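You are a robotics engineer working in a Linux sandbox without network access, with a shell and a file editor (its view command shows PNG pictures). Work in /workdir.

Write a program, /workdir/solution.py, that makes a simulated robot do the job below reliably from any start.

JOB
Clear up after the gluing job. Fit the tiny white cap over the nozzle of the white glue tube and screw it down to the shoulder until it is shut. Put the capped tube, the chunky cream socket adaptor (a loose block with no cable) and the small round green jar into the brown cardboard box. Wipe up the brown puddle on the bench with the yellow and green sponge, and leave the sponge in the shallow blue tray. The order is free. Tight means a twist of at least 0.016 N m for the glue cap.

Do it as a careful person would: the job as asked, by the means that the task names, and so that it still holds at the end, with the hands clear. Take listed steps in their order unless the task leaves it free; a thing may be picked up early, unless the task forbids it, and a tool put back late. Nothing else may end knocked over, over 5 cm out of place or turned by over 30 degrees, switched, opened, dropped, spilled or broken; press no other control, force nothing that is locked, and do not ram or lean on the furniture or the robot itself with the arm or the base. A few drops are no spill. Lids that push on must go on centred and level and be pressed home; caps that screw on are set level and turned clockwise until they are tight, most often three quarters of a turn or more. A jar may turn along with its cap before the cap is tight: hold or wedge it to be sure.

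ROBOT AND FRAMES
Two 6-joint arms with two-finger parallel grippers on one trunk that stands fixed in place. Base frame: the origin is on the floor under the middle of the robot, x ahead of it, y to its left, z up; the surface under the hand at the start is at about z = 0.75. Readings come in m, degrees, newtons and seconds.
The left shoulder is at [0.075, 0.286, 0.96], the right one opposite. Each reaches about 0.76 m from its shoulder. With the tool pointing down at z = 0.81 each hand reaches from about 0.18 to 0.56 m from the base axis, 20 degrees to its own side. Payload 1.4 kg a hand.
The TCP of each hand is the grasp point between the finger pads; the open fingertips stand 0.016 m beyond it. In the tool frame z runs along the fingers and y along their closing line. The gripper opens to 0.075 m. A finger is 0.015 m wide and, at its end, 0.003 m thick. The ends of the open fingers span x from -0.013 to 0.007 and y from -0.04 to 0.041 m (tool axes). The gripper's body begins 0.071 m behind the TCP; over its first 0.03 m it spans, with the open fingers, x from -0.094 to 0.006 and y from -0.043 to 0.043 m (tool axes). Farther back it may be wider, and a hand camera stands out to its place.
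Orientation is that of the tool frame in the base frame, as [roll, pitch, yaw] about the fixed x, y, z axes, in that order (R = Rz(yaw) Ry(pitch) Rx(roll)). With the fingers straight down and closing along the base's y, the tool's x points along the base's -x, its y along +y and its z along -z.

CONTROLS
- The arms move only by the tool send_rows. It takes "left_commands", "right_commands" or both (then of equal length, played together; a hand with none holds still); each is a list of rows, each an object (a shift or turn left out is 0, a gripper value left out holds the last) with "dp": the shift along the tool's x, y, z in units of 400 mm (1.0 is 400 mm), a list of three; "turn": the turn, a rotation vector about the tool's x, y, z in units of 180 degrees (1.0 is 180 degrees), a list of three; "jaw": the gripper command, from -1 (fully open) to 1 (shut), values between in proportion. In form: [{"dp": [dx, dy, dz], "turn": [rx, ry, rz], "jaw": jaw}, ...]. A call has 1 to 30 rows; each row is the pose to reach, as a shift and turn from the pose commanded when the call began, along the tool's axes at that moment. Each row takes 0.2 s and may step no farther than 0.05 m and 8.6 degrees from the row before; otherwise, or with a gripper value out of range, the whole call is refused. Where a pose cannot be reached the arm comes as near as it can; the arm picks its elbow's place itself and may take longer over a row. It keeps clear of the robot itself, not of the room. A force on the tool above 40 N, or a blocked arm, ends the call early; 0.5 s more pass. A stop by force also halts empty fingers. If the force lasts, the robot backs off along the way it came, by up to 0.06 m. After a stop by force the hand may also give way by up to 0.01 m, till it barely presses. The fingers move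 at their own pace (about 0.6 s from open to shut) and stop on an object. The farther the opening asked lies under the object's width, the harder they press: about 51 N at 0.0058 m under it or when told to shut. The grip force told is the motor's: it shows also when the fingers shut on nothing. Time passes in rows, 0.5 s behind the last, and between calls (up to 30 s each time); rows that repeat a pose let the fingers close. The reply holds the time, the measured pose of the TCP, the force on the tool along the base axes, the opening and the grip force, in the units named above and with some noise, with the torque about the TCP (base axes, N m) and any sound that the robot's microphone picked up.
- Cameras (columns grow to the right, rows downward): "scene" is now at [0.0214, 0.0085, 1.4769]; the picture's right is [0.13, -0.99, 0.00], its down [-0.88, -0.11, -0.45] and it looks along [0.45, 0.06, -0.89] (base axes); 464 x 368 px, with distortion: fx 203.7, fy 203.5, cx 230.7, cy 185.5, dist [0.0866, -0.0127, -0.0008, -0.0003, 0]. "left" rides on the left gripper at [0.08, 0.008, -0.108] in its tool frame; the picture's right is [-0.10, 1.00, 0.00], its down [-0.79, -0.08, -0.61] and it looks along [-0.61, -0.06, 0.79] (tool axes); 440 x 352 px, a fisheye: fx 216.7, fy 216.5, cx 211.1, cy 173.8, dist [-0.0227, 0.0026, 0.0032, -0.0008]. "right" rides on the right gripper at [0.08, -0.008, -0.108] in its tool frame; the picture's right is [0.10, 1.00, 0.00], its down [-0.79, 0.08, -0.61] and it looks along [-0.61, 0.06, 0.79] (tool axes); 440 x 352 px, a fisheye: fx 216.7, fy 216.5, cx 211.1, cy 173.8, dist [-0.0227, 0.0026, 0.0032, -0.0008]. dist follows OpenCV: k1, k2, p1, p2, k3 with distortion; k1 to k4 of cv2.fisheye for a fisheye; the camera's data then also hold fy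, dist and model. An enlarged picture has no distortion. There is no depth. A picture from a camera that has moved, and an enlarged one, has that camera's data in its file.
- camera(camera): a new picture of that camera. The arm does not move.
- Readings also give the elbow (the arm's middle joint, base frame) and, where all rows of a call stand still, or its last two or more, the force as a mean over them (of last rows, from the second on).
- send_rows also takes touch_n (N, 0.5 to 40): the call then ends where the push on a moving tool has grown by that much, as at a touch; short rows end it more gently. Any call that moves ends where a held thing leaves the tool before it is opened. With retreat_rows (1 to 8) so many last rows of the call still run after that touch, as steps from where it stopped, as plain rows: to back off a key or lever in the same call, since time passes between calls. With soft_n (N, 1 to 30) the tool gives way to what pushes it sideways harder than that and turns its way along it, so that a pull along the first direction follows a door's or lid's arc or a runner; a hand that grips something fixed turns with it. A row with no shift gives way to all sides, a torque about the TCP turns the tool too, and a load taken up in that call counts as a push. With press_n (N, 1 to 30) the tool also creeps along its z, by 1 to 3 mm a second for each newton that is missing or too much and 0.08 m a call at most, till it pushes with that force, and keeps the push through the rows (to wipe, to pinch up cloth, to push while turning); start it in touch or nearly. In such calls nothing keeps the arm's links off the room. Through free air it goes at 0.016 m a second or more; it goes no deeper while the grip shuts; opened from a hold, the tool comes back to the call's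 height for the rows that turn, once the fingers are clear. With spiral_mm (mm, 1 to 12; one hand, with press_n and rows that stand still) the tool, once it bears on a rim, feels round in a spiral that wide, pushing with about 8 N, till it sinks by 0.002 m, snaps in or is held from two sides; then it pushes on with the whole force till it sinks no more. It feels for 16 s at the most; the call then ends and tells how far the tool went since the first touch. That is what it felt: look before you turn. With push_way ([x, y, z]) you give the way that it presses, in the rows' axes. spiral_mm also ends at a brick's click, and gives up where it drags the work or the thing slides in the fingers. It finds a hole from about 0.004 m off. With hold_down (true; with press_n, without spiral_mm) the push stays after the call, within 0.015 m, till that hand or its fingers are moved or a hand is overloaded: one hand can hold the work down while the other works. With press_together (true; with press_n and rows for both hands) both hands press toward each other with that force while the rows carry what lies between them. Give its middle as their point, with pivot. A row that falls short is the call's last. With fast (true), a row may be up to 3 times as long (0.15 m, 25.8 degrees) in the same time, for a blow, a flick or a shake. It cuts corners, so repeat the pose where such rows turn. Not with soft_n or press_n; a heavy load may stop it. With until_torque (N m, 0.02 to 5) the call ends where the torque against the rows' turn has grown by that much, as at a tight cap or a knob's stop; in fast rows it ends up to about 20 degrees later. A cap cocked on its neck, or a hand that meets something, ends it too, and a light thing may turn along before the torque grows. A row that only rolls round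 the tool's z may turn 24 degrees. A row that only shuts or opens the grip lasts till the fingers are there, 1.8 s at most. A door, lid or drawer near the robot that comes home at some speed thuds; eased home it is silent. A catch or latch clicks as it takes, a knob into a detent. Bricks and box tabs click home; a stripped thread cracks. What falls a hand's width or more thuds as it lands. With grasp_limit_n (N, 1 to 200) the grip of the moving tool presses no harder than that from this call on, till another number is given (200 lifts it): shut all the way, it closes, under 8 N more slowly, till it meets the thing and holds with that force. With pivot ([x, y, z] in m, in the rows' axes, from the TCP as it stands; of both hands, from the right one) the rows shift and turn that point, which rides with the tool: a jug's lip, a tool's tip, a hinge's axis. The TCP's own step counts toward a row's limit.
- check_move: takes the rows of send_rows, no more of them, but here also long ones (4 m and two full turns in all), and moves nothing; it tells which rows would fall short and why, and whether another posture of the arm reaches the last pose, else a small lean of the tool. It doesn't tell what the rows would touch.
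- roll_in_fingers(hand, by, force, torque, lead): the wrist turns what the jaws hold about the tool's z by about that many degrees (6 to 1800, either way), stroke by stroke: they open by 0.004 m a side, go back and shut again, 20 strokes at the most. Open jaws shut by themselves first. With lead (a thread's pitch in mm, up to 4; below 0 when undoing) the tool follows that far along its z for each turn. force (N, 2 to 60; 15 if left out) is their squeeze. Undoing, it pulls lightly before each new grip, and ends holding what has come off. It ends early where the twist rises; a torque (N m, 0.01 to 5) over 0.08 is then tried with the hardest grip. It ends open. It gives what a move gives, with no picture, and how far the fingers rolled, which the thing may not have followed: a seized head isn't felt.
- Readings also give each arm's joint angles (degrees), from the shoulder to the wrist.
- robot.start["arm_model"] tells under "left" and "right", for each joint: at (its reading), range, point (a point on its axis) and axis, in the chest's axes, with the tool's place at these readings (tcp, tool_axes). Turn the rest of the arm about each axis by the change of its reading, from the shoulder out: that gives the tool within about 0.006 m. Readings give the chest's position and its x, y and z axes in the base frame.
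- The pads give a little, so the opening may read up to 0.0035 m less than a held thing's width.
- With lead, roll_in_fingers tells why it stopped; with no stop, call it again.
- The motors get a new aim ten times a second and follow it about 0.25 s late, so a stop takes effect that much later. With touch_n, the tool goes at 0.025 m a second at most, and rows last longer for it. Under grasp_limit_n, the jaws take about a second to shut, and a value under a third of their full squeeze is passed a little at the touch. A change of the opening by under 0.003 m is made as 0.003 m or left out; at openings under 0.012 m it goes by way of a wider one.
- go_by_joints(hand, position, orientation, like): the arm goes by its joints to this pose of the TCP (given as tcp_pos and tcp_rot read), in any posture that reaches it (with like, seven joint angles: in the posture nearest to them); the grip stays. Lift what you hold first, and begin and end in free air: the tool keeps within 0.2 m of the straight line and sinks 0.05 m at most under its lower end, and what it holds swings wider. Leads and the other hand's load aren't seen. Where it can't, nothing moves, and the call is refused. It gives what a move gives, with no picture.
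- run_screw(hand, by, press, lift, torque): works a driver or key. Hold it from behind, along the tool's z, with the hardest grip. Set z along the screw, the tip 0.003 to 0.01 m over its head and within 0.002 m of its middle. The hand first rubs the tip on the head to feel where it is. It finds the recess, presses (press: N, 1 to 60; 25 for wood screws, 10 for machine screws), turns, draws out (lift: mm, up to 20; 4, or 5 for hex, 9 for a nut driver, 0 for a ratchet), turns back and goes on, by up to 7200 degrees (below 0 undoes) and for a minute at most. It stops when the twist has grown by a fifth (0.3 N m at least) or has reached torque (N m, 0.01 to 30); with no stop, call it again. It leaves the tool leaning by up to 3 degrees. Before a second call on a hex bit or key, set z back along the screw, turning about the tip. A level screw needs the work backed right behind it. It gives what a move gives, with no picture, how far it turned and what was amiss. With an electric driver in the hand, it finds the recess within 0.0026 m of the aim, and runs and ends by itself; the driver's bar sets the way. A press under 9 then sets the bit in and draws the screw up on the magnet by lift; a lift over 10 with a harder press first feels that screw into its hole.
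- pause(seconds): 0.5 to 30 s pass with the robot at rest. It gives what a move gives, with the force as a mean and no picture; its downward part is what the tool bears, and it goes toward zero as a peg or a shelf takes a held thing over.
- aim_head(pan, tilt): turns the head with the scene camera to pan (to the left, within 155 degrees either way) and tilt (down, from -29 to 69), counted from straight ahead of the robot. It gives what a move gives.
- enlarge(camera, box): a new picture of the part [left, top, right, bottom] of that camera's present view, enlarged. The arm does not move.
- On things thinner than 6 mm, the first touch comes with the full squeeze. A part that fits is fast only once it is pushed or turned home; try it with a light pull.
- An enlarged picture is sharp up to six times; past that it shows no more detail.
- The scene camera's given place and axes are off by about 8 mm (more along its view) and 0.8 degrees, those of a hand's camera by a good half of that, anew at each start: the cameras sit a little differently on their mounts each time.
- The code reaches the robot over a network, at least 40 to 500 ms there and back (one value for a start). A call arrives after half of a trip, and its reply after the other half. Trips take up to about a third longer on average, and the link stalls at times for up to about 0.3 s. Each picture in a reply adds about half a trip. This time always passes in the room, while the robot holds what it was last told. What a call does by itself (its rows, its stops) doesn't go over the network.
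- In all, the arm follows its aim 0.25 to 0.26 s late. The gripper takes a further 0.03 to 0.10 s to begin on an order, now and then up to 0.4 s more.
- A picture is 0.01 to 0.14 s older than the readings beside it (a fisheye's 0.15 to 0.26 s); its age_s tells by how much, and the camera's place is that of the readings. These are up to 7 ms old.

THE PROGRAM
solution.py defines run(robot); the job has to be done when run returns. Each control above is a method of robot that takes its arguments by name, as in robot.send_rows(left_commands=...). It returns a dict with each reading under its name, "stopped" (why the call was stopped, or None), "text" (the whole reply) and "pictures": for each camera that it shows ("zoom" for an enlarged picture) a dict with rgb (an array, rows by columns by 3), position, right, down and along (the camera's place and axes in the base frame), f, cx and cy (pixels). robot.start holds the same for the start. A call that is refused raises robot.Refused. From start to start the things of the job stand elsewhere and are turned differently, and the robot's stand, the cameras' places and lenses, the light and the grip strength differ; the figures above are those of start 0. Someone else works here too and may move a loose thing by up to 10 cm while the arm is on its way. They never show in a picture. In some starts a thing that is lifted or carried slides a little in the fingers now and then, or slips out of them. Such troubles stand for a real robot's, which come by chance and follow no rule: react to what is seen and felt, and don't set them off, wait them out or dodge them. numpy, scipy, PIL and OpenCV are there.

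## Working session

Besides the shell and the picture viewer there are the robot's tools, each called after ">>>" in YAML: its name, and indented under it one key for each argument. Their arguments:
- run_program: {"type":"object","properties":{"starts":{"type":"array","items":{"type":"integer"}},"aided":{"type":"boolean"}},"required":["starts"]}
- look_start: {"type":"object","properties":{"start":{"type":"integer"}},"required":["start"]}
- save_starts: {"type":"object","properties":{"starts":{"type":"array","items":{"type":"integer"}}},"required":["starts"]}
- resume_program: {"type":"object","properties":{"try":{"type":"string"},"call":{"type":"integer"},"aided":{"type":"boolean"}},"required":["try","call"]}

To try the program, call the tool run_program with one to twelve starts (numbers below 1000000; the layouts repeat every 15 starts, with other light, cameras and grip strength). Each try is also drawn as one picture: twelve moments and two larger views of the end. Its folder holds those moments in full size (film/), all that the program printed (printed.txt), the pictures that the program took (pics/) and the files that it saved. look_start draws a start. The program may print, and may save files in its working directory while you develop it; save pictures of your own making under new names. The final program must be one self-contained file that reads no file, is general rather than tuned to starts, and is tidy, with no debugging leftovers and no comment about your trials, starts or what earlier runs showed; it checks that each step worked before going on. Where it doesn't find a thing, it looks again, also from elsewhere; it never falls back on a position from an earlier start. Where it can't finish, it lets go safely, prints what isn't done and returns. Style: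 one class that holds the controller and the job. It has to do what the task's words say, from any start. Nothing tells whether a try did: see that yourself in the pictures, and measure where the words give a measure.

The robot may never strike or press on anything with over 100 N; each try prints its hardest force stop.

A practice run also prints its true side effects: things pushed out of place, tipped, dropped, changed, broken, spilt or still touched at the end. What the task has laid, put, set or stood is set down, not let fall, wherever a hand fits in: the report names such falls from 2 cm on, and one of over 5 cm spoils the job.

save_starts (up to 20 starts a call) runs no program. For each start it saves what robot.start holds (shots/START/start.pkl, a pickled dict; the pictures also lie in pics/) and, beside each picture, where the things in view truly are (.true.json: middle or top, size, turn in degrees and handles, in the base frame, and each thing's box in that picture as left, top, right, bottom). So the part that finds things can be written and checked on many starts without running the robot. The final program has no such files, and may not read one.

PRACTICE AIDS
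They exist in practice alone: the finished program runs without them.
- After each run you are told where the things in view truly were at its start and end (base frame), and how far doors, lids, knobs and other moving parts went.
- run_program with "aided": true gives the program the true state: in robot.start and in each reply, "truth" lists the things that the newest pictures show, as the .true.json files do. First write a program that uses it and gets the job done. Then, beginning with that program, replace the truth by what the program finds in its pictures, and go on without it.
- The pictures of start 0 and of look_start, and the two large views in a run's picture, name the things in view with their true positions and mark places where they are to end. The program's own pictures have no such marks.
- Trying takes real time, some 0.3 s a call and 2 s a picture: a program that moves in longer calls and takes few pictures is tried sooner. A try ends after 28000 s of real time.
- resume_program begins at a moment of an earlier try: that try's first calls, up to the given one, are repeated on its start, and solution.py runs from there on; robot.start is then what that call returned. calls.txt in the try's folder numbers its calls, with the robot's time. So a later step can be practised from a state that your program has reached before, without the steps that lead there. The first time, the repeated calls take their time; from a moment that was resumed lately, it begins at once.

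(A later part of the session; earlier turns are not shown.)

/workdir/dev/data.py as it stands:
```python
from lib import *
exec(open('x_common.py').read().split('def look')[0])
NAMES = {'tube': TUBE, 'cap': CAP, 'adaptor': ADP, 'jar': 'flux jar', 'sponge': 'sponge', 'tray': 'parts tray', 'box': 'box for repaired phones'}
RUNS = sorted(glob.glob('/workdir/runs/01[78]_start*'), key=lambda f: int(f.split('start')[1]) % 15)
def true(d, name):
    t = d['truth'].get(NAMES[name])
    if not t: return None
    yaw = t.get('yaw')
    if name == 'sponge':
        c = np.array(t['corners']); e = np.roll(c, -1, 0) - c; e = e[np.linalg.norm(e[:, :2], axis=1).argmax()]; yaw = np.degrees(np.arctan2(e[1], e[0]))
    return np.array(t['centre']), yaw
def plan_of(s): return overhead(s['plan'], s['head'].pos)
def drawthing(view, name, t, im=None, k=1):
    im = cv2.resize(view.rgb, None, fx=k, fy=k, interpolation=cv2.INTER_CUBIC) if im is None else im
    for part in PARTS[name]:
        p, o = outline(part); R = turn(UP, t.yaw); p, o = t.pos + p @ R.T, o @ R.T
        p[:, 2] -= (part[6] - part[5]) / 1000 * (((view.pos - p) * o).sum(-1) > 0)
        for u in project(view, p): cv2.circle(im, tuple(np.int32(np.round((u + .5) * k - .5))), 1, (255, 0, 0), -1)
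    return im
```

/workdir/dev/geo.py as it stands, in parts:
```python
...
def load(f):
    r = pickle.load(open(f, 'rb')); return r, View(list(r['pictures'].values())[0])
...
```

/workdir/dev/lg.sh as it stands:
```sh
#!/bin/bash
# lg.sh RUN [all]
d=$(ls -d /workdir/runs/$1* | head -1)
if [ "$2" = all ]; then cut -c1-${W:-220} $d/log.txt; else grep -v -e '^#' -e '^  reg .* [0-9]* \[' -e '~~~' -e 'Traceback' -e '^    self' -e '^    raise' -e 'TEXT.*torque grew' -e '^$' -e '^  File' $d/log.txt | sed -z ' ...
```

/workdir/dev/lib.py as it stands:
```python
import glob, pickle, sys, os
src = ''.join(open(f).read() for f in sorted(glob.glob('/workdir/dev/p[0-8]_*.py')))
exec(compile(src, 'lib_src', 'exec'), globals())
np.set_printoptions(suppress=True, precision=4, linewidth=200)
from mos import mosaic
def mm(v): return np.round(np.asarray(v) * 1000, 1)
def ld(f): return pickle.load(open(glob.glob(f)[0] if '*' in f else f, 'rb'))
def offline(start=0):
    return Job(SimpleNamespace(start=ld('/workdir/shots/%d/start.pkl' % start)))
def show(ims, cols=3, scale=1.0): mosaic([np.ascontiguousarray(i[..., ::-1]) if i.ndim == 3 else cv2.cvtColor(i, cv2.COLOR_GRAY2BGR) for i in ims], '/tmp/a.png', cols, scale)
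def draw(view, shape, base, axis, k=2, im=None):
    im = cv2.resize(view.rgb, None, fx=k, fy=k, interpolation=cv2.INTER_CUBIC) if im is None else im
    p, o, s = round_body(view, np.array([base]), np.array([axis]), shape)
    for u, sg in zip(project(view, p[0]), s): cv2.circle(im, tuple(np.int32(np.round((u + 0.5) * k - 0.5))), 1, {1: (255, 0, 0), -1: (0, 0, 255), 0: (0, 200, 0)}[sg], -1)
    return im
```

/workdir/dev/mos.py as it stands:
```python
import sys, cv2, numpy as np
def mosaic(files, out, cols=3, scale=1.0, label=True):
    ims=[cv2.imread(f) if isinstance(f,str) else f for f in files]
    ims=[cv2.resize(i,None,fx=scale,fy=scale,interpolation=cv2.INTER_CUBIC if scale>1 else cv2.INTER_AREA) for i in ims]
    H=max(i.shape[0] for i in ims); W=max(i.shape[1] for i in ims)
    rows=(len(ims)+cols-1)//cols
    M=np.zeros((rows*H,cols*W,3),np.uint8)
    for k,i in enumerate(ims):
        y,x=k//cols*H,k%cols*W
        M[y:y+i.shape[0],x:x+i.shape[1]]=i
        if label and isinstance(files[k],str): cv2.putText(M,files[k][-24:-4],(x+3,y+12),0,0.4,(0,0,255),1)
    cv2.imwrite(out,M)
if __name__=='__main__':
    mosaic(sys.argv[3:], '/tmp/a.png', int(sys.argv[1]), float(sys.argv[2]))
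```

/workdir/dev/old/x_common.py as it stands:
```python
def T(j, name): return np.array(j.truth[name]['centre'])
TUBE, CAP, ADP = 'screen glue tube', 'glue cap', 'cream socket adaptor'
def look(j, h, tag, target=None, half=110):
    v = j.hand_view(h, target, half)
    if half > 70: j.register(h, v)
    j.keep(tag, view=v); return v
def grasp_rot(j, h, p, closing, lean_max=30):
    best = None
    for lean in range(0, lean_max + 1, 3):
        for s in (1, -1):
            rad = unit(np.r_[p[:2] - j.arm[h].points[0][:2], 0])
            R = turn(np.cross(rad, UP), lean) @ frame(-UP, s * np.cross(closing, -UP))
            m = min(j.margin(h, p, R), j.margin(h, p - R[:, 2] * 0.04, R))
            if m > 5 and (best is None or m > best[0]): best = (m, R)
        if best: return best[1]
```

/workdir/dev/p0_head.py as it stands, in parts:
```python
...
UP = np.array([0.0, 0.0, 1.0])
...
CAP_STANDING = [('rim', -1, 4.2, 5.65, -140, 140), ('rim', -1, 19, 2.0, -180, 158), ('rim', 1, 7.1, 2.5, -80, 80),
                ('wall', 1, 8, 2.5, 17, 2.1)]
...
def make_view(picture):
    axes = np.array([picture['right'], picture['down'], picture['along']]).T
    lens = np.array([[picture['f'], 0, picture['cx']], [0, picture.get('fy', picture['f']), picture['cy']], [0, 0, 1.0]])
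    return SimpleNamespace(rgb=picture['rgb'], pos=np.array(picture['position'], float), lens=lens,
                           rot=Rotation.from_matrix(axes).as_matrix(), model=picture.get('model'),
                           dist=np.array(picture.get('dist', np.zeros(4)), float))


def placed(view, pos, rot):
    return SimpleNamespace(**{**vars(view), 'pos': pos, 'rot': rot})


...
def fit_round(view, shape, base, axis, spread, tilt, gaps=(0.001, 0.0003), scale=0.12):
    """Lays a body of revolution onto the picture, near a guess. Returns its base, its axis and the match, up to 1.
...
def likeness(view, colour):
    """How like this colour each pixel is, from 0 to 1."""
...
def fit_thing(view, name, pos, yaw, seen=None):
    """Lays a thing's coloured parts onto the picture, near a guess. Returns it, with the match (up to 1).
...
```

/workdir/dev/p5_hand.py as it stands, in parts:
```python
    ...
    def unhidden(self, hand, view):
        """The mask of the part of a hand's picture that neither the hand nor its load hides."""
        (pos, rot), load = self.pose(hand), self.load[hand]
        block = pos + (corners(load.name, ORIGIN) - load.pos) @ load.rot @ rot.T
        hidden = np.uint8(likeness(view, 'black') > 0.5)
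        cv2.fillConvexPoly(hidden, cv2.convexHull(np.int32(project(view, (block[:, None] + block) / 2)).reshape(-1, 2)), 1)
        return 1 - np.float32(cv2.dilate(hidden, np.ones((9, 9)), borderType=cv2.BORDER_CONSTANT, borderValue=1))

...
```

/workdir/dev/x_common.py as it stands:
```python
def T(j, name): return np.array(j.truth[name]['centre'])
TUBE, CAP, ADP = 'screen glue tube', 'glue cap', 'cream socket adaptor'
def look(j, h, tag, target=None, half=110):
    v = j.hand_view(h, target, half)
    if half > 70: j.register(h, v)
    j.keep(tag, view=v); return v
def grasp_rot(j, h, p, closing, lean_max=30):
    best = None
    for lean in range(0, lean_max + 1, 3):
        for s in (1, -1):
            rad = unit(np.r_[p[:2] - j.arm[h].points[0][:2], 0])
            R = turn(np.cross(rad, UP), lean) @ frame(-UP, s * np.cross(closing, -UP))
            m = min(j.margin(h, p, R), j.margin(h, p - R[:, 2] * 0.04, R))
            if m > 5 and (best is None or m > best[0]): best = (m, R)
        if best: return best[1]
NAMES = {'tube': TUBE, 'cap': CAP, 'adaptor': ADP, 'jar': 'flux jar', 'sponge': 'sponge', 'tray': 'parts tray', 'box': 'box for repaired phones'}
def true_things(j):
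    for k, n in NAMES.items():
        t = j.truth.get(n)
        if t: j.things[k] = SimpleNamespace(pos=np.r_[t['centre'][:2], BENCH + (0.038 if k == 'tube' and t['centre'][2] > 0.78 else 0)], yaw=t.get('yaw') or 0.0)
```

```bash
cd /workdir/dev; cat > /tmp/t.py <<'E'
from lib import *
import json
d='/workdir/runs/033_start5/'
ims=[cv2.cvtColor(cv2.imread(d+'pics/%s_zoom.png'%n),cv2.COLOR_BGR2RGB) for n in ('119','120','123','124')]
print([i.shape for i in ims])
show(ims,2,0.8)
E
PYTHONPATH=$PYTHONPATH:. python3 /tmp/t.py; grep -n -A8 '^#9[6-9] ' ../runs/033_start5/log.txt | cut -c1-200 | head -30
```

```text
[(440, 440, 3), (440, 440, 3), (440, 440, 3), (440, 440, 3)]
107:#96 196s send r 1 at [ 489.9 -186.8  845.1] F [3.8, 1.1, -0.6] w 0.0266 0.1  
108-  reg right 227 [-12.9 -14.6  -1.4] change [-4.3  2.5 -0.3] [ 0.2 -0.1 -0.1]
109-  sight cap [ 0.1 -0.1  0. ] 0.0 q0.73
110:#99 199s send r 3 at [ 489.7 -187.6  799.8] F [-5.5, -1.4, 1.9] w 0.0252 0.0  
111-  reg right 115 [-12.7 -14.4  -0.6] change [0.3 0.1 0.9] [ 0.1 -0.1 -0. ]
112-SETBACK #101 ['close_tube', 'pick', 'pick', 'sight', 'sight'] the cap is not where it was
113-#102 202s send r 3 at [ 489.6 -187.2  839.3] F [6.7, 2.6, -0.7] w 0.0252 0.0  
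114-#103 208s send r 23 at [ 219.8 -500.5 1000.7] F [1.8, -0.7, -1.0] w 0.0252 0.1  
115-#104 209s send r 1 at [ 218.4 -500.5  999.3] F [2.8, -3.9, 2.2] w 0.0252 0.1  
116-#105 210s go_b r 0 at [ 218.2 -500.6  999.2] F [-0.3, -0.7, 0.3] w 0.0252 0.0  
117-#106 211s send l 3 at [ 357.1 -183.6  886. ] F [0.1, -0.8, -4.6] w 0.0308 17.5  
118-#107 216s send l 18 at [383.1  24.2 834.3] F [-9.4, 5.0, -1.2] w 0.0308 16.9  
```

View /tmp/a.png

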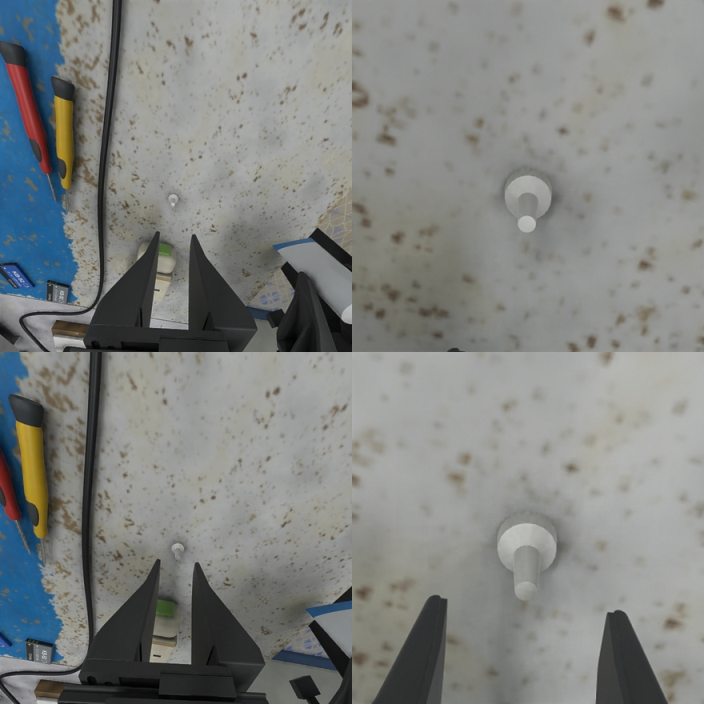

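```bash
cd /workdir/dev; cat > t6.py <<'E'
from lib import *
import json, re
def picview(f):
    j=json.load(open(f[:-4]+'.json')); j['rgb']=cv2.cvtColor(cv2.imread(f),cv2.COLOR_BGR2RGB); return make_view(j)
cases=[]
for d in sorted(glob.glob('/workdir/runs/03[0-3]_start*')):
    pics=sorted(glob.glob(d+'/pics/*_zoom.png'))
    V=[picview(f) for f in pics]
    for kf in sorted(glob.glob(d+'/k*_r.pkl')):
        k=ld(kf)
        if 'cap' not in k['things'] or k['load']['right'] or not k['load']['left']: continue
        if np.linalg.norm((k['pose']['right'][0]-k['things']['cap'].pos)[:2])>0.01: continue
        for i,v in enumerate(V[:-1]):
            if v.rgb.shape==k['view'].rgb.shape and (v.rgb==k['view'].rgb).all():
                cases.append((kf[14:],placed(V[i+1],k['view'].pos,k['view'].rot),k['things']['cap'].pos))
pickle.dump(cases,open('/tmp/capcases.pkl','wb'))
FREE=[(k,0,*r) for k,s,*r in CAP_STANDING]
for n,v,p in cases:
    out=[]
    for shape,sc in ((CAP_STANDING,0.12),(CAP_STANDING,0.06),(FREE,0.06)):
        b,_,q=fit_round(v,shape,p,UP,(0.003,0.003,0),0,scale=sc)
        far=max(fit_round(v,shape,p+np.array(o),UP,(0.003,0.003,0),0,scale=sc)[2] for o in ((0.02,0,0),(-0.02,0,0)))
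        out.append('%s q%.2f bare%.2f'%(mm(b-p)[:2],q,far))
    print(n,' | '.join(out))
E
python3 t6.py
```

```text
030_start0/k087_r.pkl [ 1.  -0.3] q0.78 bare0.13 | [ 0.9 -0.4] q0.89 bare0.23 | [ 0.9 -0.4] q0.94 bare0.78
030_start0/k090_r.pkl [-0.1  0.4] q0.64 bare0.41 | [-0.2  0.3] q0.74 bare0.45 | [-0.   0.6] q0.84 bare0.53
032_start0/k087_r.pkl [ 0.8 -0. ] q0.77 bare0.12 | [ 0.7 -0.2] q0.88 bare0.21 | [ 0.7 -0.1] q0.91 bare0.75
032_start0/k090_r.pkl [0.1 0. ] q0.62 bare0.42 | [ 0.  -0.1] q0.71 bare0.45 | [0.1 0.1] q0.87 bare0.54
032_start1/k107_r.pkl [0.3 0.3] q0.86 bare0.12 | [0.1 0.3] q0.94 bare0.16 | [0.3 0.3] q0.98 bare0.36
032_start1/k110_r.pkl [-0.  0.] q0.85 bare0.18 | [-0.1  0. ] q0.96 bare0.28 | [-0.1  0. ] q0.95 bare0.46
032_start2/k089_r.pkl [-0.4 -0. ] q0.78 bare0.13 | [-0.5 -0.2] q0.90 bare0.16 | [-0.4 -0.1] q0.94 bare0.36
032_start2/k092_r.pkl [1.8 0.9] q0.67 bare0.41 | [1.8 0.7] q0.76 bare0.43 | [2.  1.1] q0.83 bare0.49
033_start2/k088_r.pkl [ 0.  -0.1] q0.77 bare0.14 | [-0.1 -0.2] q0.89 bare0.16 | [ 0.1 -0.2] q0.93 bare0.41
033_start2/k091_r.pkl [ 0.1 -0.1] q0.67 bare0.40 | [ 0.1 -0.3] q0.75 bare0.42 | [0.2 0.1] q0.85 bare0.51
033_start3/k086_r.pkl [-0.2  0.4] q0.82 bare0.10 | [-0.3  0.3] q0.93 bare0.18 | [-0.1  0.6] q0.96 bare0.35
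033_start3/k089_r.pkl [ 0.1 -0.5] q0.67 bare0.43 | [ 0.  -0.6] q0.73 bare0.47 | [ 0.2 -0.3] q0.87 bare0.47
033_start4/k090_r.pkl [1.6 0.5] q0.84 bare0.22 | [1.4 0.4] q0.94 bare0.34 | [1.6 0.5] q0.97 bare0.38
033_start4/k093_r.pkl [-1.1 -0.4] q0.75 bare0.21 | [-1.2 -0.5] q0.86 bare0.31 | [-1.  -0.3] q0.88 bare0.45
033_start5/k097_r.pkl [ 0.1 -0.1] q0.73 bare0.14 | [ 0.  -0.3] q0.82 bare0.23 | [0.1 0.1] q0.87 bare0.69
033_start5/k100_r.pkl [0.3 0.1] q0.57 bare0.31 | [0.4 0.1] q0.66 bare0.35 | [0.4 0.1] q0.78 bare0.37
033_start5/k135_r.pkl [ 0.3 -0.1] q0.74 bare0.07 | [ 0.3 -0.3] q0.83 bare0.14 | [ 0.2 -0.2] q0.92 bare0.75
033_start5/k138_r.pkl [0.1 0. ] q0.57 bare0.29 | [ 0.2 -0.1] q0.66 bare0.32 | [0.  0.2] q0.83 bare0.38
033_start5/k173_r.pkl [0.1 0. ] q0.76 bare0.10 | [ 0.2 -0.1] q0.87 bare0.13 | [0.  0.1] q0.94 bare0.76
033_start5/k176_r.pkl [ 0.3 -0.1] q0.56 bare0.30 | [ 0.4 -0.2] q0.68 bare0.20 | [ 0.  -0.1] q0.85 bare0.36
033_start7/k087_r.pkl [0.6 0.1] q0.88 bare0.11 | [ 0.6 -0. ] q0.96 bare0.18 | [0.7 0.3] q0.98 bare0.81
033_start7/k090_r.pkl [0.4 0.1] q0.72 bare0.40 | [ 0.3 -0.1] q0.78 bare0.41 | [0.4 0.3] q0.92 bare0.43
```

```bash
cd /workdir/runs; for n in cap tra spo jar box 'tub' ada; do echo -n "$n: "; for d in 02[0-9]_start* 03[0-9]_start*; do [ -f $d/log.txt ] && grep -h SURVEY $d/log.txt | grep -o "$n [-0-9,^]* [-0-9]* q[0-9.]*" | sed 's/.*q//' ; done | sort | uniq -c | awk '{printf "%s×%s ", $2, $1}'; echo; done; cd ../dev; python3 sm.py 033; ./lg.sh 033_start7 | grep -A3 -i 'adaptor' | cut -c1-330
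```

```text
cap: 0.63×1 0.64×5 0.65×1 0.66×1 0.78×1 0.79×2 0.80×3 0.84×8 0.85×1 0.87×4 0.88×18 0.89×13 0.90×1 0.91×1 
tra: 0.60×3 0.68×1 0.71×1 0.77×17 0.78×7 0.79×1 0.80×3 0.81×6 0.82×8 0.84×8 0.85×9 0.86×15 0.87×1 
spo: 0.86×1 0.87×6 0.88×11 0.89×12 0.90×29 0.91×15 0.93×4 0.94×6 0.95×1 
jar: 0.00×7 0.73×1 0.86×3 0.87×22 0.88×26 0.89×31 
box: 0.61×1 0.74×1 0.75×24 0.76×5 0.77×5 0.78×4 0.79×10 0.80×7 0.81×6 0.82×8 0.83×10 0.84×1 0.85×2 0.86×4 0.87×1 
tub: 0.00×29 0.43×1 0.46×1 0.57×1 0.63×1 0.64×1 0.65×4 0.72×1 0.73×2 0.74×1 0.76×1 0.77×2 0.78×4 0.79×3 0.80×3 0.81×4 0.82×3 0.83×6 0.84×3 0.86×19 
ada: 0.00×50 0.49×1 0.50×9 0.51×6 0.52×1 0.57×14 0.58×7 0.60×1 0.66×1 
033_start2 ('422', '614') R:spo R:tub q0.37 q0.22 L:tub R:cap s0.8 s0.5 s0.1 s0.5 50/7.3 75/6.6 75/5.7 75 
    !!#192 [close_tube screw_cap screw_cap face_cap] the cap is not on the nozzle
    L:tub/5.7 50/5.5 69*/4.7 75 
    !!#268 [close_tube screw_cap screw_cap face_cap] the cap is not on the nozzle
    L:tub/5.4 8*/5.3 7*/5.6 32*/5.6 L:ada q0.37 L:jar | low {} | wet 0 packed [tube adaptor jar]
033_start3 ('476', '554') R:spo R:tub q0.20 L:tub R:cap s3.0 s1.6 s0.2 s0.0 50/7.6 75/6.8 75/6.5 75/6.3 75/5.7 28*/5.8 4*/6.3 75/5.9 5*/6.0 8*/6.0 L:ada(2.3) 
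    !!#419 [<lambda> pack pick pick sight sight] the adaptor is not where it was
    L:ada(2.4) q0.37 L:jar | low {} | wet 0 packed [tube adaptor jar]
033_start4 ('392', '552') R:spo R:tub L:tub R:cap s0.8 s0.9 s0.4 s0.9 50/7.5 75/7.0 75/7.2 75/6.7 75/5.7 75/5.9 75/5.9 6*/5.8 8*/6.2 74/5.7 4*/6.0 4*/6.3 R:ada L:ada L:jar | low {} | wet 0 packed [tube adaptor jar]
033_start5 ('175', '346') R:spo R:tub 
    !!#66 [need] the tray is not found
    
    !!#71 [need] the tray is not found
    L:tub R:cap 
    !!#101 [close_tube pick pick sight sight] the cap is not where it was
    L:tub R:cap 
    !!#139 [close_tube pick pick sight sight] the cap is not where it was
    L:tub R:cap 
    !!#177 [close_tube pick pick sight sight] the cap is not where it was
    | low {} | wet 0 packed []
033_start6 ('76', '143') R:spo 
    !!#45 [need] the sponge is not found
    
    !!#50 [need] the sponge is not found
    
    !!#55 [need] the sponge is not found
    
    !!#60 [need] the sponge is not found
    R:tub q0.34 
    !!#76 [close_tube holds_for put_on_bench travel check_load] the tube is not held well
    | low {} | wet 0 packed []
033_start7 ('348', '533') R:spo R:tub q0.39 q0.27 L:tub R:cap s0.6 s1.0 s0.2 s0.2 50/7.5 75/7.0 75/6.2 75/6.0 75/5.1 28*/5.3 5*/5.8 6*/5.7 L:ada q0.34 
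    !!#251 [<lambda> pack put_into travel glide play] the left hand stopped: stopped in row 5 (left hand): the held thing left the
    L:ada(2.1) q0.35 moved[17.4 20.4 0. ] moved[-19.6 -25.8 0. ] moved[19.3 24.9 0. ] moved[-19.1 -25.9 0. ] 
    !!#287 [<lambda> pack put_into] the adaptor cannot be set into the box
    L:ada L:jar | low {} | wet 0 packed [tube adaptor jar]
PICK left adaptor cost 1.6 z [ 0.53 0. -0.85] x [-0.85 0. -0.53] ;sight adaptor [-1.2 -1.1 0. ] 0.5 q0.48 ;sight adaptor [ 0.1 -1.2 0. ] -0.3 q0.34
 truth adaptor [0.495, -0.06, 0.782] yaw 90.0 tilt 2 [0.761, 0.802]
 TEXT ['stopped in row 5 (left hand): the held thing left the tool; the commanded pose is now the measured one']
SETBACK #251 ['<lambda>', 'pack', 'put_into', 'travel', 'glide', 'play'] the left hand stopped: stopped in row 5 (left hand): the held thing left the
checkpoint 257 SURVEY #260 7s jar 503,69 32 q0.88 spo 493,-265 90 q0.91 box 385,259 54 q0.80 tub 405,300 323 q0.00 ada 474,-95 265 q0.49 tra 494,-264 90 q0.86 wet 0 packed ['tube']
PICK left adaptor cost 2.1 z [ 0.53 0.06 -0.85] x [-0.85 0.04 -0.53] ;sight adaptor [-1.2 -0.9 0. ] 0.2 q0.49 ;sight adaptor [ 0.1 -1.4 0. ] 0.2 q0.35
 truth adaptor [0.486, -0.087, 0.781] yaw 85.0 tilt 1 [0.762, 0.801]
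 reg left False [-11.9 5.4 -0.5] change [0. 0. 0.] [0. 0. 0.] ;sight box [17.4 20.4 0. ] -0.2 q0.72
 reg left False [-12.5 4.7 -1.3] change [0. 0. 0.] [0. 0. 0.] ;sight box [-19.6 -25.8 0. ] -0.2 q0.62
 reg left False [-12.1 5.4 -1. ] change [0. 0. 0.] [0. 0. 0.] ;sight box [19.3 24.9 0. ] 0.3 q0.72
--
SETBACK #287 ['<lambda>', 'pack', 'put_into'] the adaptor cannot be set into the box
PUT left adaptor [400. -40. 750.] 240 cost 0.4
checkpoint 301 SURVEY #304 7s jar 503,69 26 q0.88 spo 493,-265 90 q0.91 box 385,259 54 q0.80 tub 405,300 323 q0.00 ada 398,-35 241 q0.58 tra 494,-264 90 q0.86 wet 0 packed ['tube']
PICK left adaptor cost 0.2 z [ 0. 0. -1.] x [ 1. -0. 0.] ;sight adaptor [-0.4 0.3 0. ] -0.1 q0.67 ;sight adaptor [0.2 0. 0. ] 0.0 q0.63
 truth adaptor [0.413, -0.03, 0.786] yaw 60.0 tilt 1 [0.766, 0.805]
 reg left False [-15.3 4.6 0.5] change [0. 0. 0.] [0. 0. 0.] ;sight box [-0.5 6. 0. ] 0.6 q0.78
PUT left adaptor [344.5 249.8 753. ] 145 cost -0.5
checkpoint 321 SURVEY #327 9s jar 503,69 -21 q0.88 spo 493,-265 90 q0.91 box 385,259 54 q0.81 tub 405,300 323 q0.00 ada 346,250 145 q0.00 tra 494,-264 90 q0.86 wet 0 packed ['tube', 'adaptor']
PICK left jar cost 1.8 z [ 0.28 0. -0.96] x [-0.96 0. -0.28] ;sight jar [-0.1 -0.2 0. ] 0.0 q0.84 ;sight jar [-0.2 0.1 0. ] 0.0 q0.70
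 truth jar [0.518, 0.069, 0.784] yaw 89.0 tilt 0 [0.772, 0.796] ;sight box [ 1. -0.3 0. ] 0.4 q0.67
PUT left jar [399.3 194.7 753. ] 325 cost 1.0
checkpoint 345 SURVEY #351 9s jar 402,199 82 q0.00 spo 493,-265 90 q0.91 box 405,256 144 q0.61 tub 405,300 323 q0.00 ada 346,250 145 q0.00 tra 495,-264 90 q0.86 cap 432,-468 0 q0.64 wet 0 packed ['tube', 'adaptor', 'jar']
```

```bash
cd /workdir/dev; grep -n -e '^#2[78]' -e 'sight box' ../runs/033_start7/log.txt | cut -c1-150 | sed -n 1,26p; ls ../runs/033_start7/k2[6-9]*; cat > /tmp/t.py <<'E'
from data import *
ims=[]
for f in sorted(glob.glob('/workdir/runs/033_start7/k2[78]*_l.pkl')):
    k=ld(f)
    if k['load']['left'] and k['pose']['left'][0][1]>0.1:
        ims.append(drawthing(k['view'],'box',k['things']['box'],k=1)); print(f,mm(k['pose']['left'][0]),mm(k['things']['box'].pos), true(k,'box'), mm(k['view'].pos))
show(ims,2,1.0)
E
PYTHONPATH=$PYTHONPATH:. python3 /tmp/t.py
```

```text
27:#27 41s send r 3 at [ 370.7 -167.   774.4] F [-0.4, -0.4, 2.3] w 0.0536 5.3  
28:#28 48s send r 30 at [373.3 -99.1 774.3] F [-5.7, -3.0, 2.9] w 0.0533 5.3  
280:  sight box [0.9 5.1 0. ] 0.9 q0.77
327:#270 397s send l 1 at [472.6 -94.1 774.8] F [-3.8, 2.0, -1.7] w 0.0751 0.0  
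328:#271 398s send l 1 at [472.2 -93.2 779.3] F [8.9, -5.6, -0.8] w 0.0751 0.0  
329:#272 399s send l 1 at [472.3 -94.  775.3] F [4.1, -2.9, 0.0] w 0.0751 0.0  
330:#273 401s send l 3 at [472.6 -95.6 776.2] F [4.4, -3.2, 1.1] w 0.0551 14.4  {'grasp_limit_n': 18}
331:#274 403s send l 3 at [468.9 -91.6 790.4] F [2.3, -0.8, -3.9] w 0.0548 15.2  
333:#275 409s send l 30 at [396.5 178.  865.8] F [4.5, -3.6, -1.4] w 0.0536 14.9  
334:#276 411s send l 4 at [362.  250.7 866.9] F [6.3, -4.3, -0.2] w 0.0536 14.9  
335:#277 412s send l 1 at [361.7 251.2 856.7] F [3.1, -2.7, -1.5] w 0.0536 14.8  
337:  sight box [17.4 20.4  0. ] -0.2 q0.72
338:#279 415s send l 5 at [377.7 272.3 853.9] F [-5.8, 0.8, -1.6] w 0.0536 14.8  
339:#280 416s send l 1 at [378.6 271.6 854.8] F [0.8, -0.1, -1.7] w 0.0536 15.1  
341:  sight box [-19.6 -25.8   0. ] -0.2 q0.62
342:#282 418s send l 5 at [361.1 245.2 857.2] F [4.3, -0.3, 0.3] w 0.0536 15.0  
343:#283 418s send l 1 at [361.3 245.3 858.6] F [3.6, -1.1, -2.5] w 0.0536 14.9  
345:  sight box [19.3 24.9  0. ] 0.3 q0.72
346:#285 422s send l 5 at [380.5 269.2 853.2] F [-4.6, 0.9, -1.1] w 0.0536 14.8  
347:#286 422s send l 1 at [381.8 269.2 855.4] F [6.1, -2.5, -2.6] w 0.0536 15.5  
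349:  sight box [-19.1 -25.9   0. ] -0.4 q0.62
351:#288 424s send r 1 at [ 222.1 -500.7 1000.1] F [3.1, -3.1, 3.2] w 0.0196 0.1  
352:#289 425s send l 3 at [382.5 268.6 892.7] F [-0.8, 0.5, -4.1] w 0.0536 15.1  
385:  sight box [-0.5  6.   0. ] 0.6 q0.78
414:  sight box [ 1.  -0.3  0. ] 0.4 q0.67
../runs/033_start7/k260_survey.pkl
../runs/033_start7/k263_l.pkl
../runs/033_start7/k265_l.pkl
../runs/033_start7/k278_l.pkl
../runs/033_start7/k281_l.pkl
../runs/033_start7/k284_l.pkl
../runs/033_start7/k287_l.pkl
../runs/033_start7/k293_l.pkl
/workdir/runs/033_start7/k278_l.pkl [361.7 251.2 856.7] [385.2 259.4 750. ] (array([0.402, 0.26 , 0.78 ]), 54.0) [284.  143.4 904.8]
/workdir/runs/033_start7/k281_l.pkl [378.6 271.6 854.8] [402.7 279.8 750. ] (array([0.402, 0.26 , 0.78 ]), 54.0) [301.1 163.8 903.2]
/workdir/runs/033_start7/k284_l.pkl [361.3 245.3 858.6] [383.1 253.9 750. ] (array([0.402, 0.26 , 0.78 ]), 54.0) [282.8 137.9 906.4]
/workdir/runs/033_start7/k287_l.pkl [381.8 269.2 855.4] [402.4 278.8 750. ] (array([0.402, 0.26 , 0.78 ]), 54.0) [304.1 161.2 903.4]
```

View /tmp/a.png

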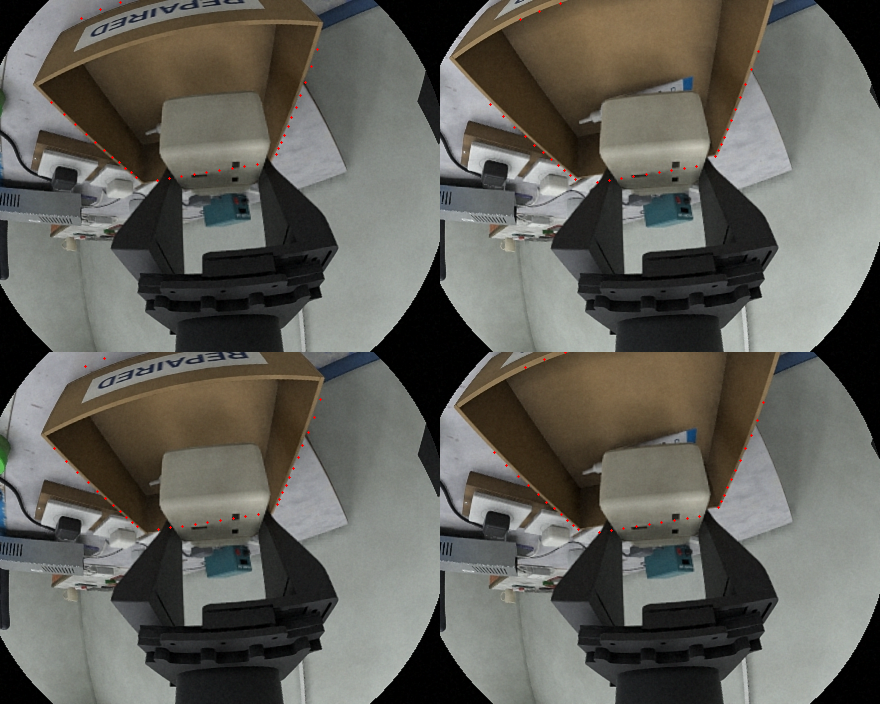

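```bash
cd /workdir/dev; grep -v TEXT ../runs/033_start6/log.txt | cut -c1-170 | sed -n '8,52p'; grep -h age_s ../runs/033_start6/pics/0[12]*.json | head; tail -22 ../runs/033_start6/log.txt | cut -c1-170
```

```text
#11 23s send r 1 at [421.4 -60.3 812.2] F [-0.3, -0.5, 1.7] w 0.0499 0.1  
#12 24s send r 3 at [421.3 -60.4 812.1] F [-0.8, -0.3, 1.2] w 0.0499 0.0  
  fingers right [ 4.1 -2.8 -2.4] 0.88
  reg right 258 [10.6 -5.5 -4.7] change [10.6 -5.5 -4.7] [ 5.4  2.5 -1.5]
#15 30s send r 18 at [ 412.3 -367.5  854. ] F [4.7, 0.0, -0.2] w 0.0499 0.1  
#16 31s send r 1 at [ 412.1 -366.7  848.1] F [-5.0, 2.4, 0.1] w 0.075 0.0  
  reg right 194 [ 3.  13.9 -5.2] change [2.4 9.6 1.6] [-0.9  2.   0.3]
  sight sponge [0.3 0.1 0. ] 0.1 q0.92
#18 32s send r 2 at [ 413.2 -366.   817.6] F [0.4, 1.2, 2.7] w 0.075 0.0  
  reg right 165 [ 3.6 15.4 -4.5] change [0.6 1.5 0.7] [ 0.1  0.1 -0.1]
  sight sponge [0.  0.2 0. ] 0.0 q0.89
#20 34s send r 4 at [ 413.4 -365.3  779.8] F [-0.3, 0.3, 2.7] w 0.075 0.0  
#21 35s send r 1 at [ 412.8 -365.9  776.6] F [-0.8, 0.2, 0.7] w 0.075 0.1  
#22 38s send r 3 at [ 413.5 -367.   776.2] F [0.0, -0.1, 1.7] w 0.0506 5.1  {'grasp_limit_n': 8}
#23 39s send r 3 at [ 413.8 -366.7  801.5] F [0.3, 1.3, -2.8] w 0.0475 5.4  
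  truth sponge [0.409, -0.378, 0.789] yaw None tilt None None
#24 42s send r 11 at [ 426.6 -121.2  860. ] F [-6.2, -3.3, -1.5] w 0.0475 5.5  
#25 43s send r 3 at [ 426.3 -121.   797. ] F [0.7, -0.4, 2.5] w 0.0475 5.7  
  reg right 138 [ 6.9 -7.6 -6.1] change [ 1.5 -7.1 -0.2] [ 0.2 -1.   0.3]
#27 45s send r 4 at [ 427.4 -122.   776.7] F [-3.4, -3.1, 4.5] w 0.0475 6.0  
#28 52s send r 30 at [ 415.2 -121.5  775.1] F [1.9, 2.3, 2.3] w 0.0475 6.0  
#29 55s send r 10 at [ 415.4 -121.7  775.2] F [-0.4, 2.0, 2.7] w 0.0475 5.6  
#30 56s send r 3 at [ 426.  -121.8  799.7] F [-2.5, -0.4, -2.8] w 0.0475 5.3  
#31 60s send r 19 at [ 533.8 -225.1  860.5] F [-12.6, -2.3, -1.3] w 0.0475 5.6  
#32 61s send r 2 at [ 532.6 -226.9  812.4] F [11.2, 1.3, -0.2] w 0.0475 5.0  
  reg right 136 [21.4 10.4  7.7] change [14.9  8.  12.6] [-0.3 -2.7 -0.2]
  sight tray [0.  0.8 0. ] 0.5 q0.76
PUT right sponge [ 512.6 -226.8  752. ] 189 cost 0.0
#34 63s send r 4 at [ 514.7 -226.3  797.9] F [-0.6, -0.1, 3.0] w 0.0475 5.7  
#35 65s send r 4 at [ 515.3 -225.8  789. ] F [-0.1, 0.5, 4.8] w 0.0475 6.1  
#36 66s send r 3 at [ 514.  -225.3  785.3] F [-1.5, -0.8, 3.2] w 0.0638 0.3  
#37 67s send r 1 at [ 513.1 -225.7  790.5] F [4.5, 1.7, -1.9] w 0.0638 0.8  
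#38 73s send r 3 at [ 513.7 -226.6  790.6] F [0.0, 0.1, -0.5] w 0.0695 0.0  
#39 75s send r 5 at [ 513.3 -226.4  849.1] F [-2.6, -0.8, -4.6] w 0.0695 0.1  
checkpoint 39
#40 80s send r 21 at [ 219.6 -501.5  999.8] F [5.1, -3.9, 2.3] w 0.0695 0.1  
#41 80s send r 1 at [ 220.  -500.4  999.6] F [1.2, -2.2, -1.4] w 0.0695 0.1  
#42 81s go_b r 0 at [ 219.6 -500.3  999.1] F [0.4, -0.2, -0.2] w 0.0695 0.2  
SURVEY #45 16s jar 527,76 27 q0.87 box 432,321 129 q0.77 tub 504,-57^ 270 q0.86 ada 504,-57 270 q0.00 cap 505,-161 0 q0.85 wet 0 packed []
SETBACK #45 ['need'] the sponge is not found
#46 88s send r 1 at [ 219.5 -500.2  999.6] F [-1.9, 1.8, -2.9] w 0.0695 0.0  
#47 89s send l 1 at [218.5 471.  999.7] F [-0.7, -0.6, -1.0] w 0.075 0.0  
checkpoint 47
SURVEY #50 12s jar 527,76 6 q0.88 box 432,321 129 q0.77 tub 504,-57^ 270 q0.86 ada 504,-57 270 q0.00 cap 505,-161 0 q0.84 wet 0 packed []
SETBACK #50 ['need'] the sponge is not found
{"position": [0.0285, 0.0001, 1.483], "right": [0.0013, -1.0, 0.0], "down": [-0.848, -0.0011, -0.53], "along": [0.53, 0.0007, -0.848], "f": 712.8, "cx": 221.8, "cy": 156.0, "age_s": 0.036}
{"position": [0.3406, -0.0692, 0.9187], "right": [-0.0946, 0.9955, 0.0063], "down": [0.7837, 0.0705, 0.6172], "along": [0.6139, 0.0633, -0.7868], "f": 577.8, "cx": 217.0, "cy": 231.9, "age_s": 0.255}
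{"position": [0.3406, -0.0692, 0.9187], "right": [-0.0945, 0.9955, 0.0063], "down": [0.7837, 0.0705, 0.6172], "along": [0.6139, 0.0633, -0.7869], "f": 225.2, "cx": 212.6, "cy": 312.6, "age_s": 0.236}
{"position": [0.3755, -0.2851, 0.951], "right": [0.9513, 0.2956, 0.0875], "down": [0.151, -0.6942, 0.7038], "along": [0.2688, -0.6563, -0.705], "f": 225.2, "cx": 210.1, "cy": 313.0, "age_s": 0.249}
{"position": [0.3753, -0.2909, 0.9164], "right": [0.9524, 0.2971, 0.0693], "down": [0.1565, -0.6709, 0.7248], "along": [0.2618, -0.6795, -0.6854], "f": 225.2, "cx": 212.6, "cy": 312.6, "age_s": 0.23}
SURVEY #60 8s jar 527,76 -14 q0.87 box 432,321 129 q0.78 tub 504,-57^ 270 q0.86 ada 504,-57 270 q0.00 cap 505,-161 0 q0.84 wet 0 packed []
SETBACK #60 ['need'] the sponge is not found
#61 112s send r 1 at [ 219.5 -501.1 1000.2] F [0.5, -0.1, -0.1] w 0.0697 0.0  
#62 113s send l 1 at [218.6 471.2 999.9] F [0.1, -0.6, 0.3] w 0.075 0.1  
checkpoint 62
SURVEY #65 7s jar 527,76 6 q0.88 box 432,321 129 q0.77 tub 504,-57^ 270 q0.86 ada 504,-57 270 q0.00 cap 505,-161 0 q0.84 wet 0 packed []
PICK right tube cost 0.5 z [-0.14  0.   -0.99] x [ 0.99 -0.   -0.14]
#66 125s send r 27 at [503.8 -61.8 876.8] F [-11.8, -5.6, -1.8] w 0.0697 0.0  
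#67 126s send r 1 at [505.  -61.9 880.7] F [-6.4, -3.3, -1.2] w 0.0607 0.0  
  reg right 198 [ 7.5 -2.5 -6.1] change [-8.2 -4.  -6.7] [-1.9  3.   0.3]
  sight tube [ 3.8 -3.8  0. ] 8.1 q0.51
#69 128s send r 2 at [507.3 -66.9 835.3] F [0.3, -0.1, 0.7] w 0.0607 0.0  
  reg right 98 [ 5.7 -1.  -6. ] change [-1.9  1.5  0.1] [-1.1 -0.2 -0. ]
  sight tube [-0.7  0.1  0. ] -0.3 q0.34
#71 130s send r 4 at [508.6 -65.6 813.4] F [0.2, 0.1, 0.9] w 0.0607 0.2  
#72 131s send r 1 at [507.9 -65.5 808.5] F [2.2, 2.3, 1.1] w 0.0607 0.1  
#73 137s send r 3 at [506.  -67.3 806.5] F [-1.0, -0.3, 1.3] w 0.0224 16.2  {'grasp_limit_n': 20}
#74 139s send r 3 at [505.3 -67.7 825. ] F [0.3, -0.4, -3.1] w 0.0222 16.9  
  truth tube [0.498, -0.066, 0.823] yaw 13.0 tilt 94 [0.798, 0.847]
#75 142s send r 11 at [415.4  -7.6 824.7] F [7.6, 7.1, -2.4] w 0.022 17.4  
#76 143s send r 2 at [414.6  -5.3 790.2] F [-7.5, -5.4, -0.5] w 0.022 17.2  
SETBACK #76 ['close_tube', 'holds_for', 'put_on_bench', 'travel', 'check_load'] the tube is not held well
```

```bash
cd /workdir/dev; grep -h STROKE ../runs/03[23]_start*/log.txt | awk '{print $5}' | sort -n | uniq -c | tr '\n' ' '; echo; cat > t7.py <<'E'
from data import *
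import lib
cases=[]
for d in sorted(glob.glob('/workdir/runs/0[23]*_start*')):
    for f in sorted(glob.glob(d+'/k*_l.pkl')):
        k=ld(f)
        if k['load']['left'] and k['view'].model=='fisheye' and 'box' in k['things'] and hasattr(k['load']['left'],'home'): cases.append((f[14:],k))
job=offline()
for n,k in cases:
    job.load=k['load']; job.pose=lambda h:k['pose'][h]
    out=[]
    for size in (0,31,51):
        v=SimpleNamespace(**{a:b for a,b in vars(k['view']).items() if a!='likeness'})
        L=likeness(v,'card')
        if size: v.likeness['card']=cv2.morphologyEx(L,cv2.MORPH_CLOSE,cv2.getStructuringElement(cv2.MORPH_ELLIPSE,(size,size)))
        old=k['things']['box']; t=fit_thing(v,'box',old.pos,old.yaw,job.unhidden('left',v))
        out.append('%s %.0f q%.2f'%(mm(t.pos-old.pos)[:2].round(),t.yaw-old.yaw,t.match))
    print(n,k['load']['left'].name[:3],'%.0f'%np.degrees(np.arccos(-k['pose']['left'][1][2,2])),' | '.join(out))
E
python3 t7.py
```

```text
      1 4.0       1 4.3       3 4.6       1 4.8       6 5.0       1 5.1       6 5.3       2 5.4       4 5.6       2 5.8      10 5.9       2 6.0       2 6.1       4 6.2      16 6.3       2 6.5       2 6.6       6 6.7      10 6.9       3 7.0       4 7.3       1 7.4       2 7.6       1 7.8       1 8.1 
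032_start0/k242_l.pkl tub 0 [-3.  8.] -0 q0.79 | [-3.  8.] -0 q0.76 | [-2.  8.] 0 q0.51
032_start0/k290_l.pkl ada 24 [-10.  18.] -0 q0.62 | [-8. 18.] 2 q0.64 | [-10.  21.] 1 q0.55
032_start0/k293_l.pkl ada 25 [ 1. -2.] -1 q0.60 | [-2.  4.] 2 q0.58 | [1. 3.] 1 q0.50
032_start0/k317_l.pkl jar 16 [0. 8.] -0 q0.82 | [1. 9.] 0 q0.78 | [1. 9.] 0 q0.61
032_start1/k258_l.pkl tub 1 [-8.  2.] -0 q0.82 | [-8.  2.] -0 q0.79 | [-2.  2.] 0 q0.53
032_start1/k303_l.pkl ada 1 [-8.  4.] -0 q0.76 | [-8.  4.] -0 q0.70 | [-8.  4.] -0 q0.70
032_start1/k330_l.pkl jar 24 [-6.  4.] -0 q0.56 | [-6.  4.] -0 q0.52 | [-5.  3.] -0 q0.50
033_start2/k369_l.pkl tub 1 [0. 2.] -0 q0.73 | [0. 2.] -0 q0.72 | [0. 3.] 0 q0.69
033_start2/k392_l.pkl ada 31 [-13.  -1.] 0 q0.63 | [-12.  -1.] -0 q0.62 | [-24.  -2.] 1 q0.62
033_start2/k415_l.pkl jar 15 [10.  1.] 0 q0.85 | [9. 1.] 0 q0.86 | [10.  1.] 0 q0.86
033_start3/k404_l.pkl tub 1 [-5. -6.] 0 q0.78 | [-6. -6.] 0 q0.67 | [-10.  -9.] -1 q0.58
033_start3/k442_l.pkl ada 39 [  3. -19.] -0 q0.54 | [-20.  26.] -0 q0.52 | [-6. -3.] 1 q0.47
033_start3/k445_l.pkl ada 39 [-16.  33.] -0 q0.60 | [-13.  27.] -0 q0.51 | [ 4. -7.] -0 q0.49
033_start3/k469_l.pkl jar 16 [-4. -5.] -0 q0.77 | [-5. -6.] 0 q0.60 | [-17. -12.] -1 q0.54
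033_start4/k318_l.pkl tub 2 [-1. -1.] -0 q0.83 | [-1. -0.] -0 q0.88 | [-1. -0.] -0 q0.85
033_start4/k362_l.pkl ada 0 [0. 1.] -0 q0.80 | [-0.  1.] -0 q0.84 | [-0.  1.] 0 q0.83
033_start4/k385_l.pkl jar 24 [1. 1.] -1 q0.64 | [2. 2.] -1 q0.63 | [-1.  1.] -0 q0.58
033_start7/k231_l.pkl tub 0 [1. 5.] 1 q0.77 | [-0.  6.] 0 q0.81 | [1. 6.] 1 q0.78
033_start7/k278_l.pkl ada 33 [ -8. -15.] -1 q0.58 | [3. 1.] -0 q0.53 | [-1. -5.] -0 q0.50
033_start7/k281_l.pkl ada 33 [-20. -26.] -0 q0.62 | [-16. -22.] 0 q0.63 | [-16. -22.] 0 q0.59
033_start7/k284_l.pkl ada 33 [-5. -8.] 0 q0.60 | [6. 6.] 0 q0.53 | [ 0. -1.] 0 q0.50
033_start7/k287_l.pkl ada 33 [-19. -26.] -0 q0.62 | [-14. -19.] -0 q0.61 | [-14. -19.] 0 q0.57
033_start7/k317_l.pkl ada 2 [-0.  6.] 1 q0.78 | [-0.  6.] 0 q0.78 | [0. 6.] 1 q0.73
033_start7/k341_l.pkl jar 17 [ 1. -0.] 0 q0.67 | [ 5. -3.] 0 q0.67 | [ 4. -2.] 1 q0.58
```

```bash
cd /workdir/dev; cat > t8.py <<'E'
from data import *
ims=[]
for s in ('033_start2','033_start3','033_start7','033_start4'):
    for f in sorted(glob.glob('/workdir/runs/%s/k0[45]*_r.pkl'%s))[1:2]:
        k=ld(f); v=k['view']; o=k['things']['tube']; t=fit_thing(v,'tube',o.pos,o.yaw); print(f[14:],t.match, mm(t.pos-o.pos))
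        im=drawthing(v,'tube',t); L=np.uint8(np.dstack([likeness(v,'print'),likeness(v,'azure')*0,likeness(v,'azure')])*255)
        ims+= [im[100:380,60:400],L[100:380,60:400]]
show(ims,4,1.0)
E
python3 t8.py
```

```text
033_start2/k050_r.pkl 0.2187548399505355 [-0.4  0.3  0. ]
033_start3/k050_r.pkl 0.1992343225619167 [ 1.5 -0.2  0. ]
033_start7/k050_r.pkl 0.274220040507181 [-0.8  0.4  0. ]
033_start4/k050_r.pkl 0.41199596838372454 [ 0.8 -0.3  0. ]
```

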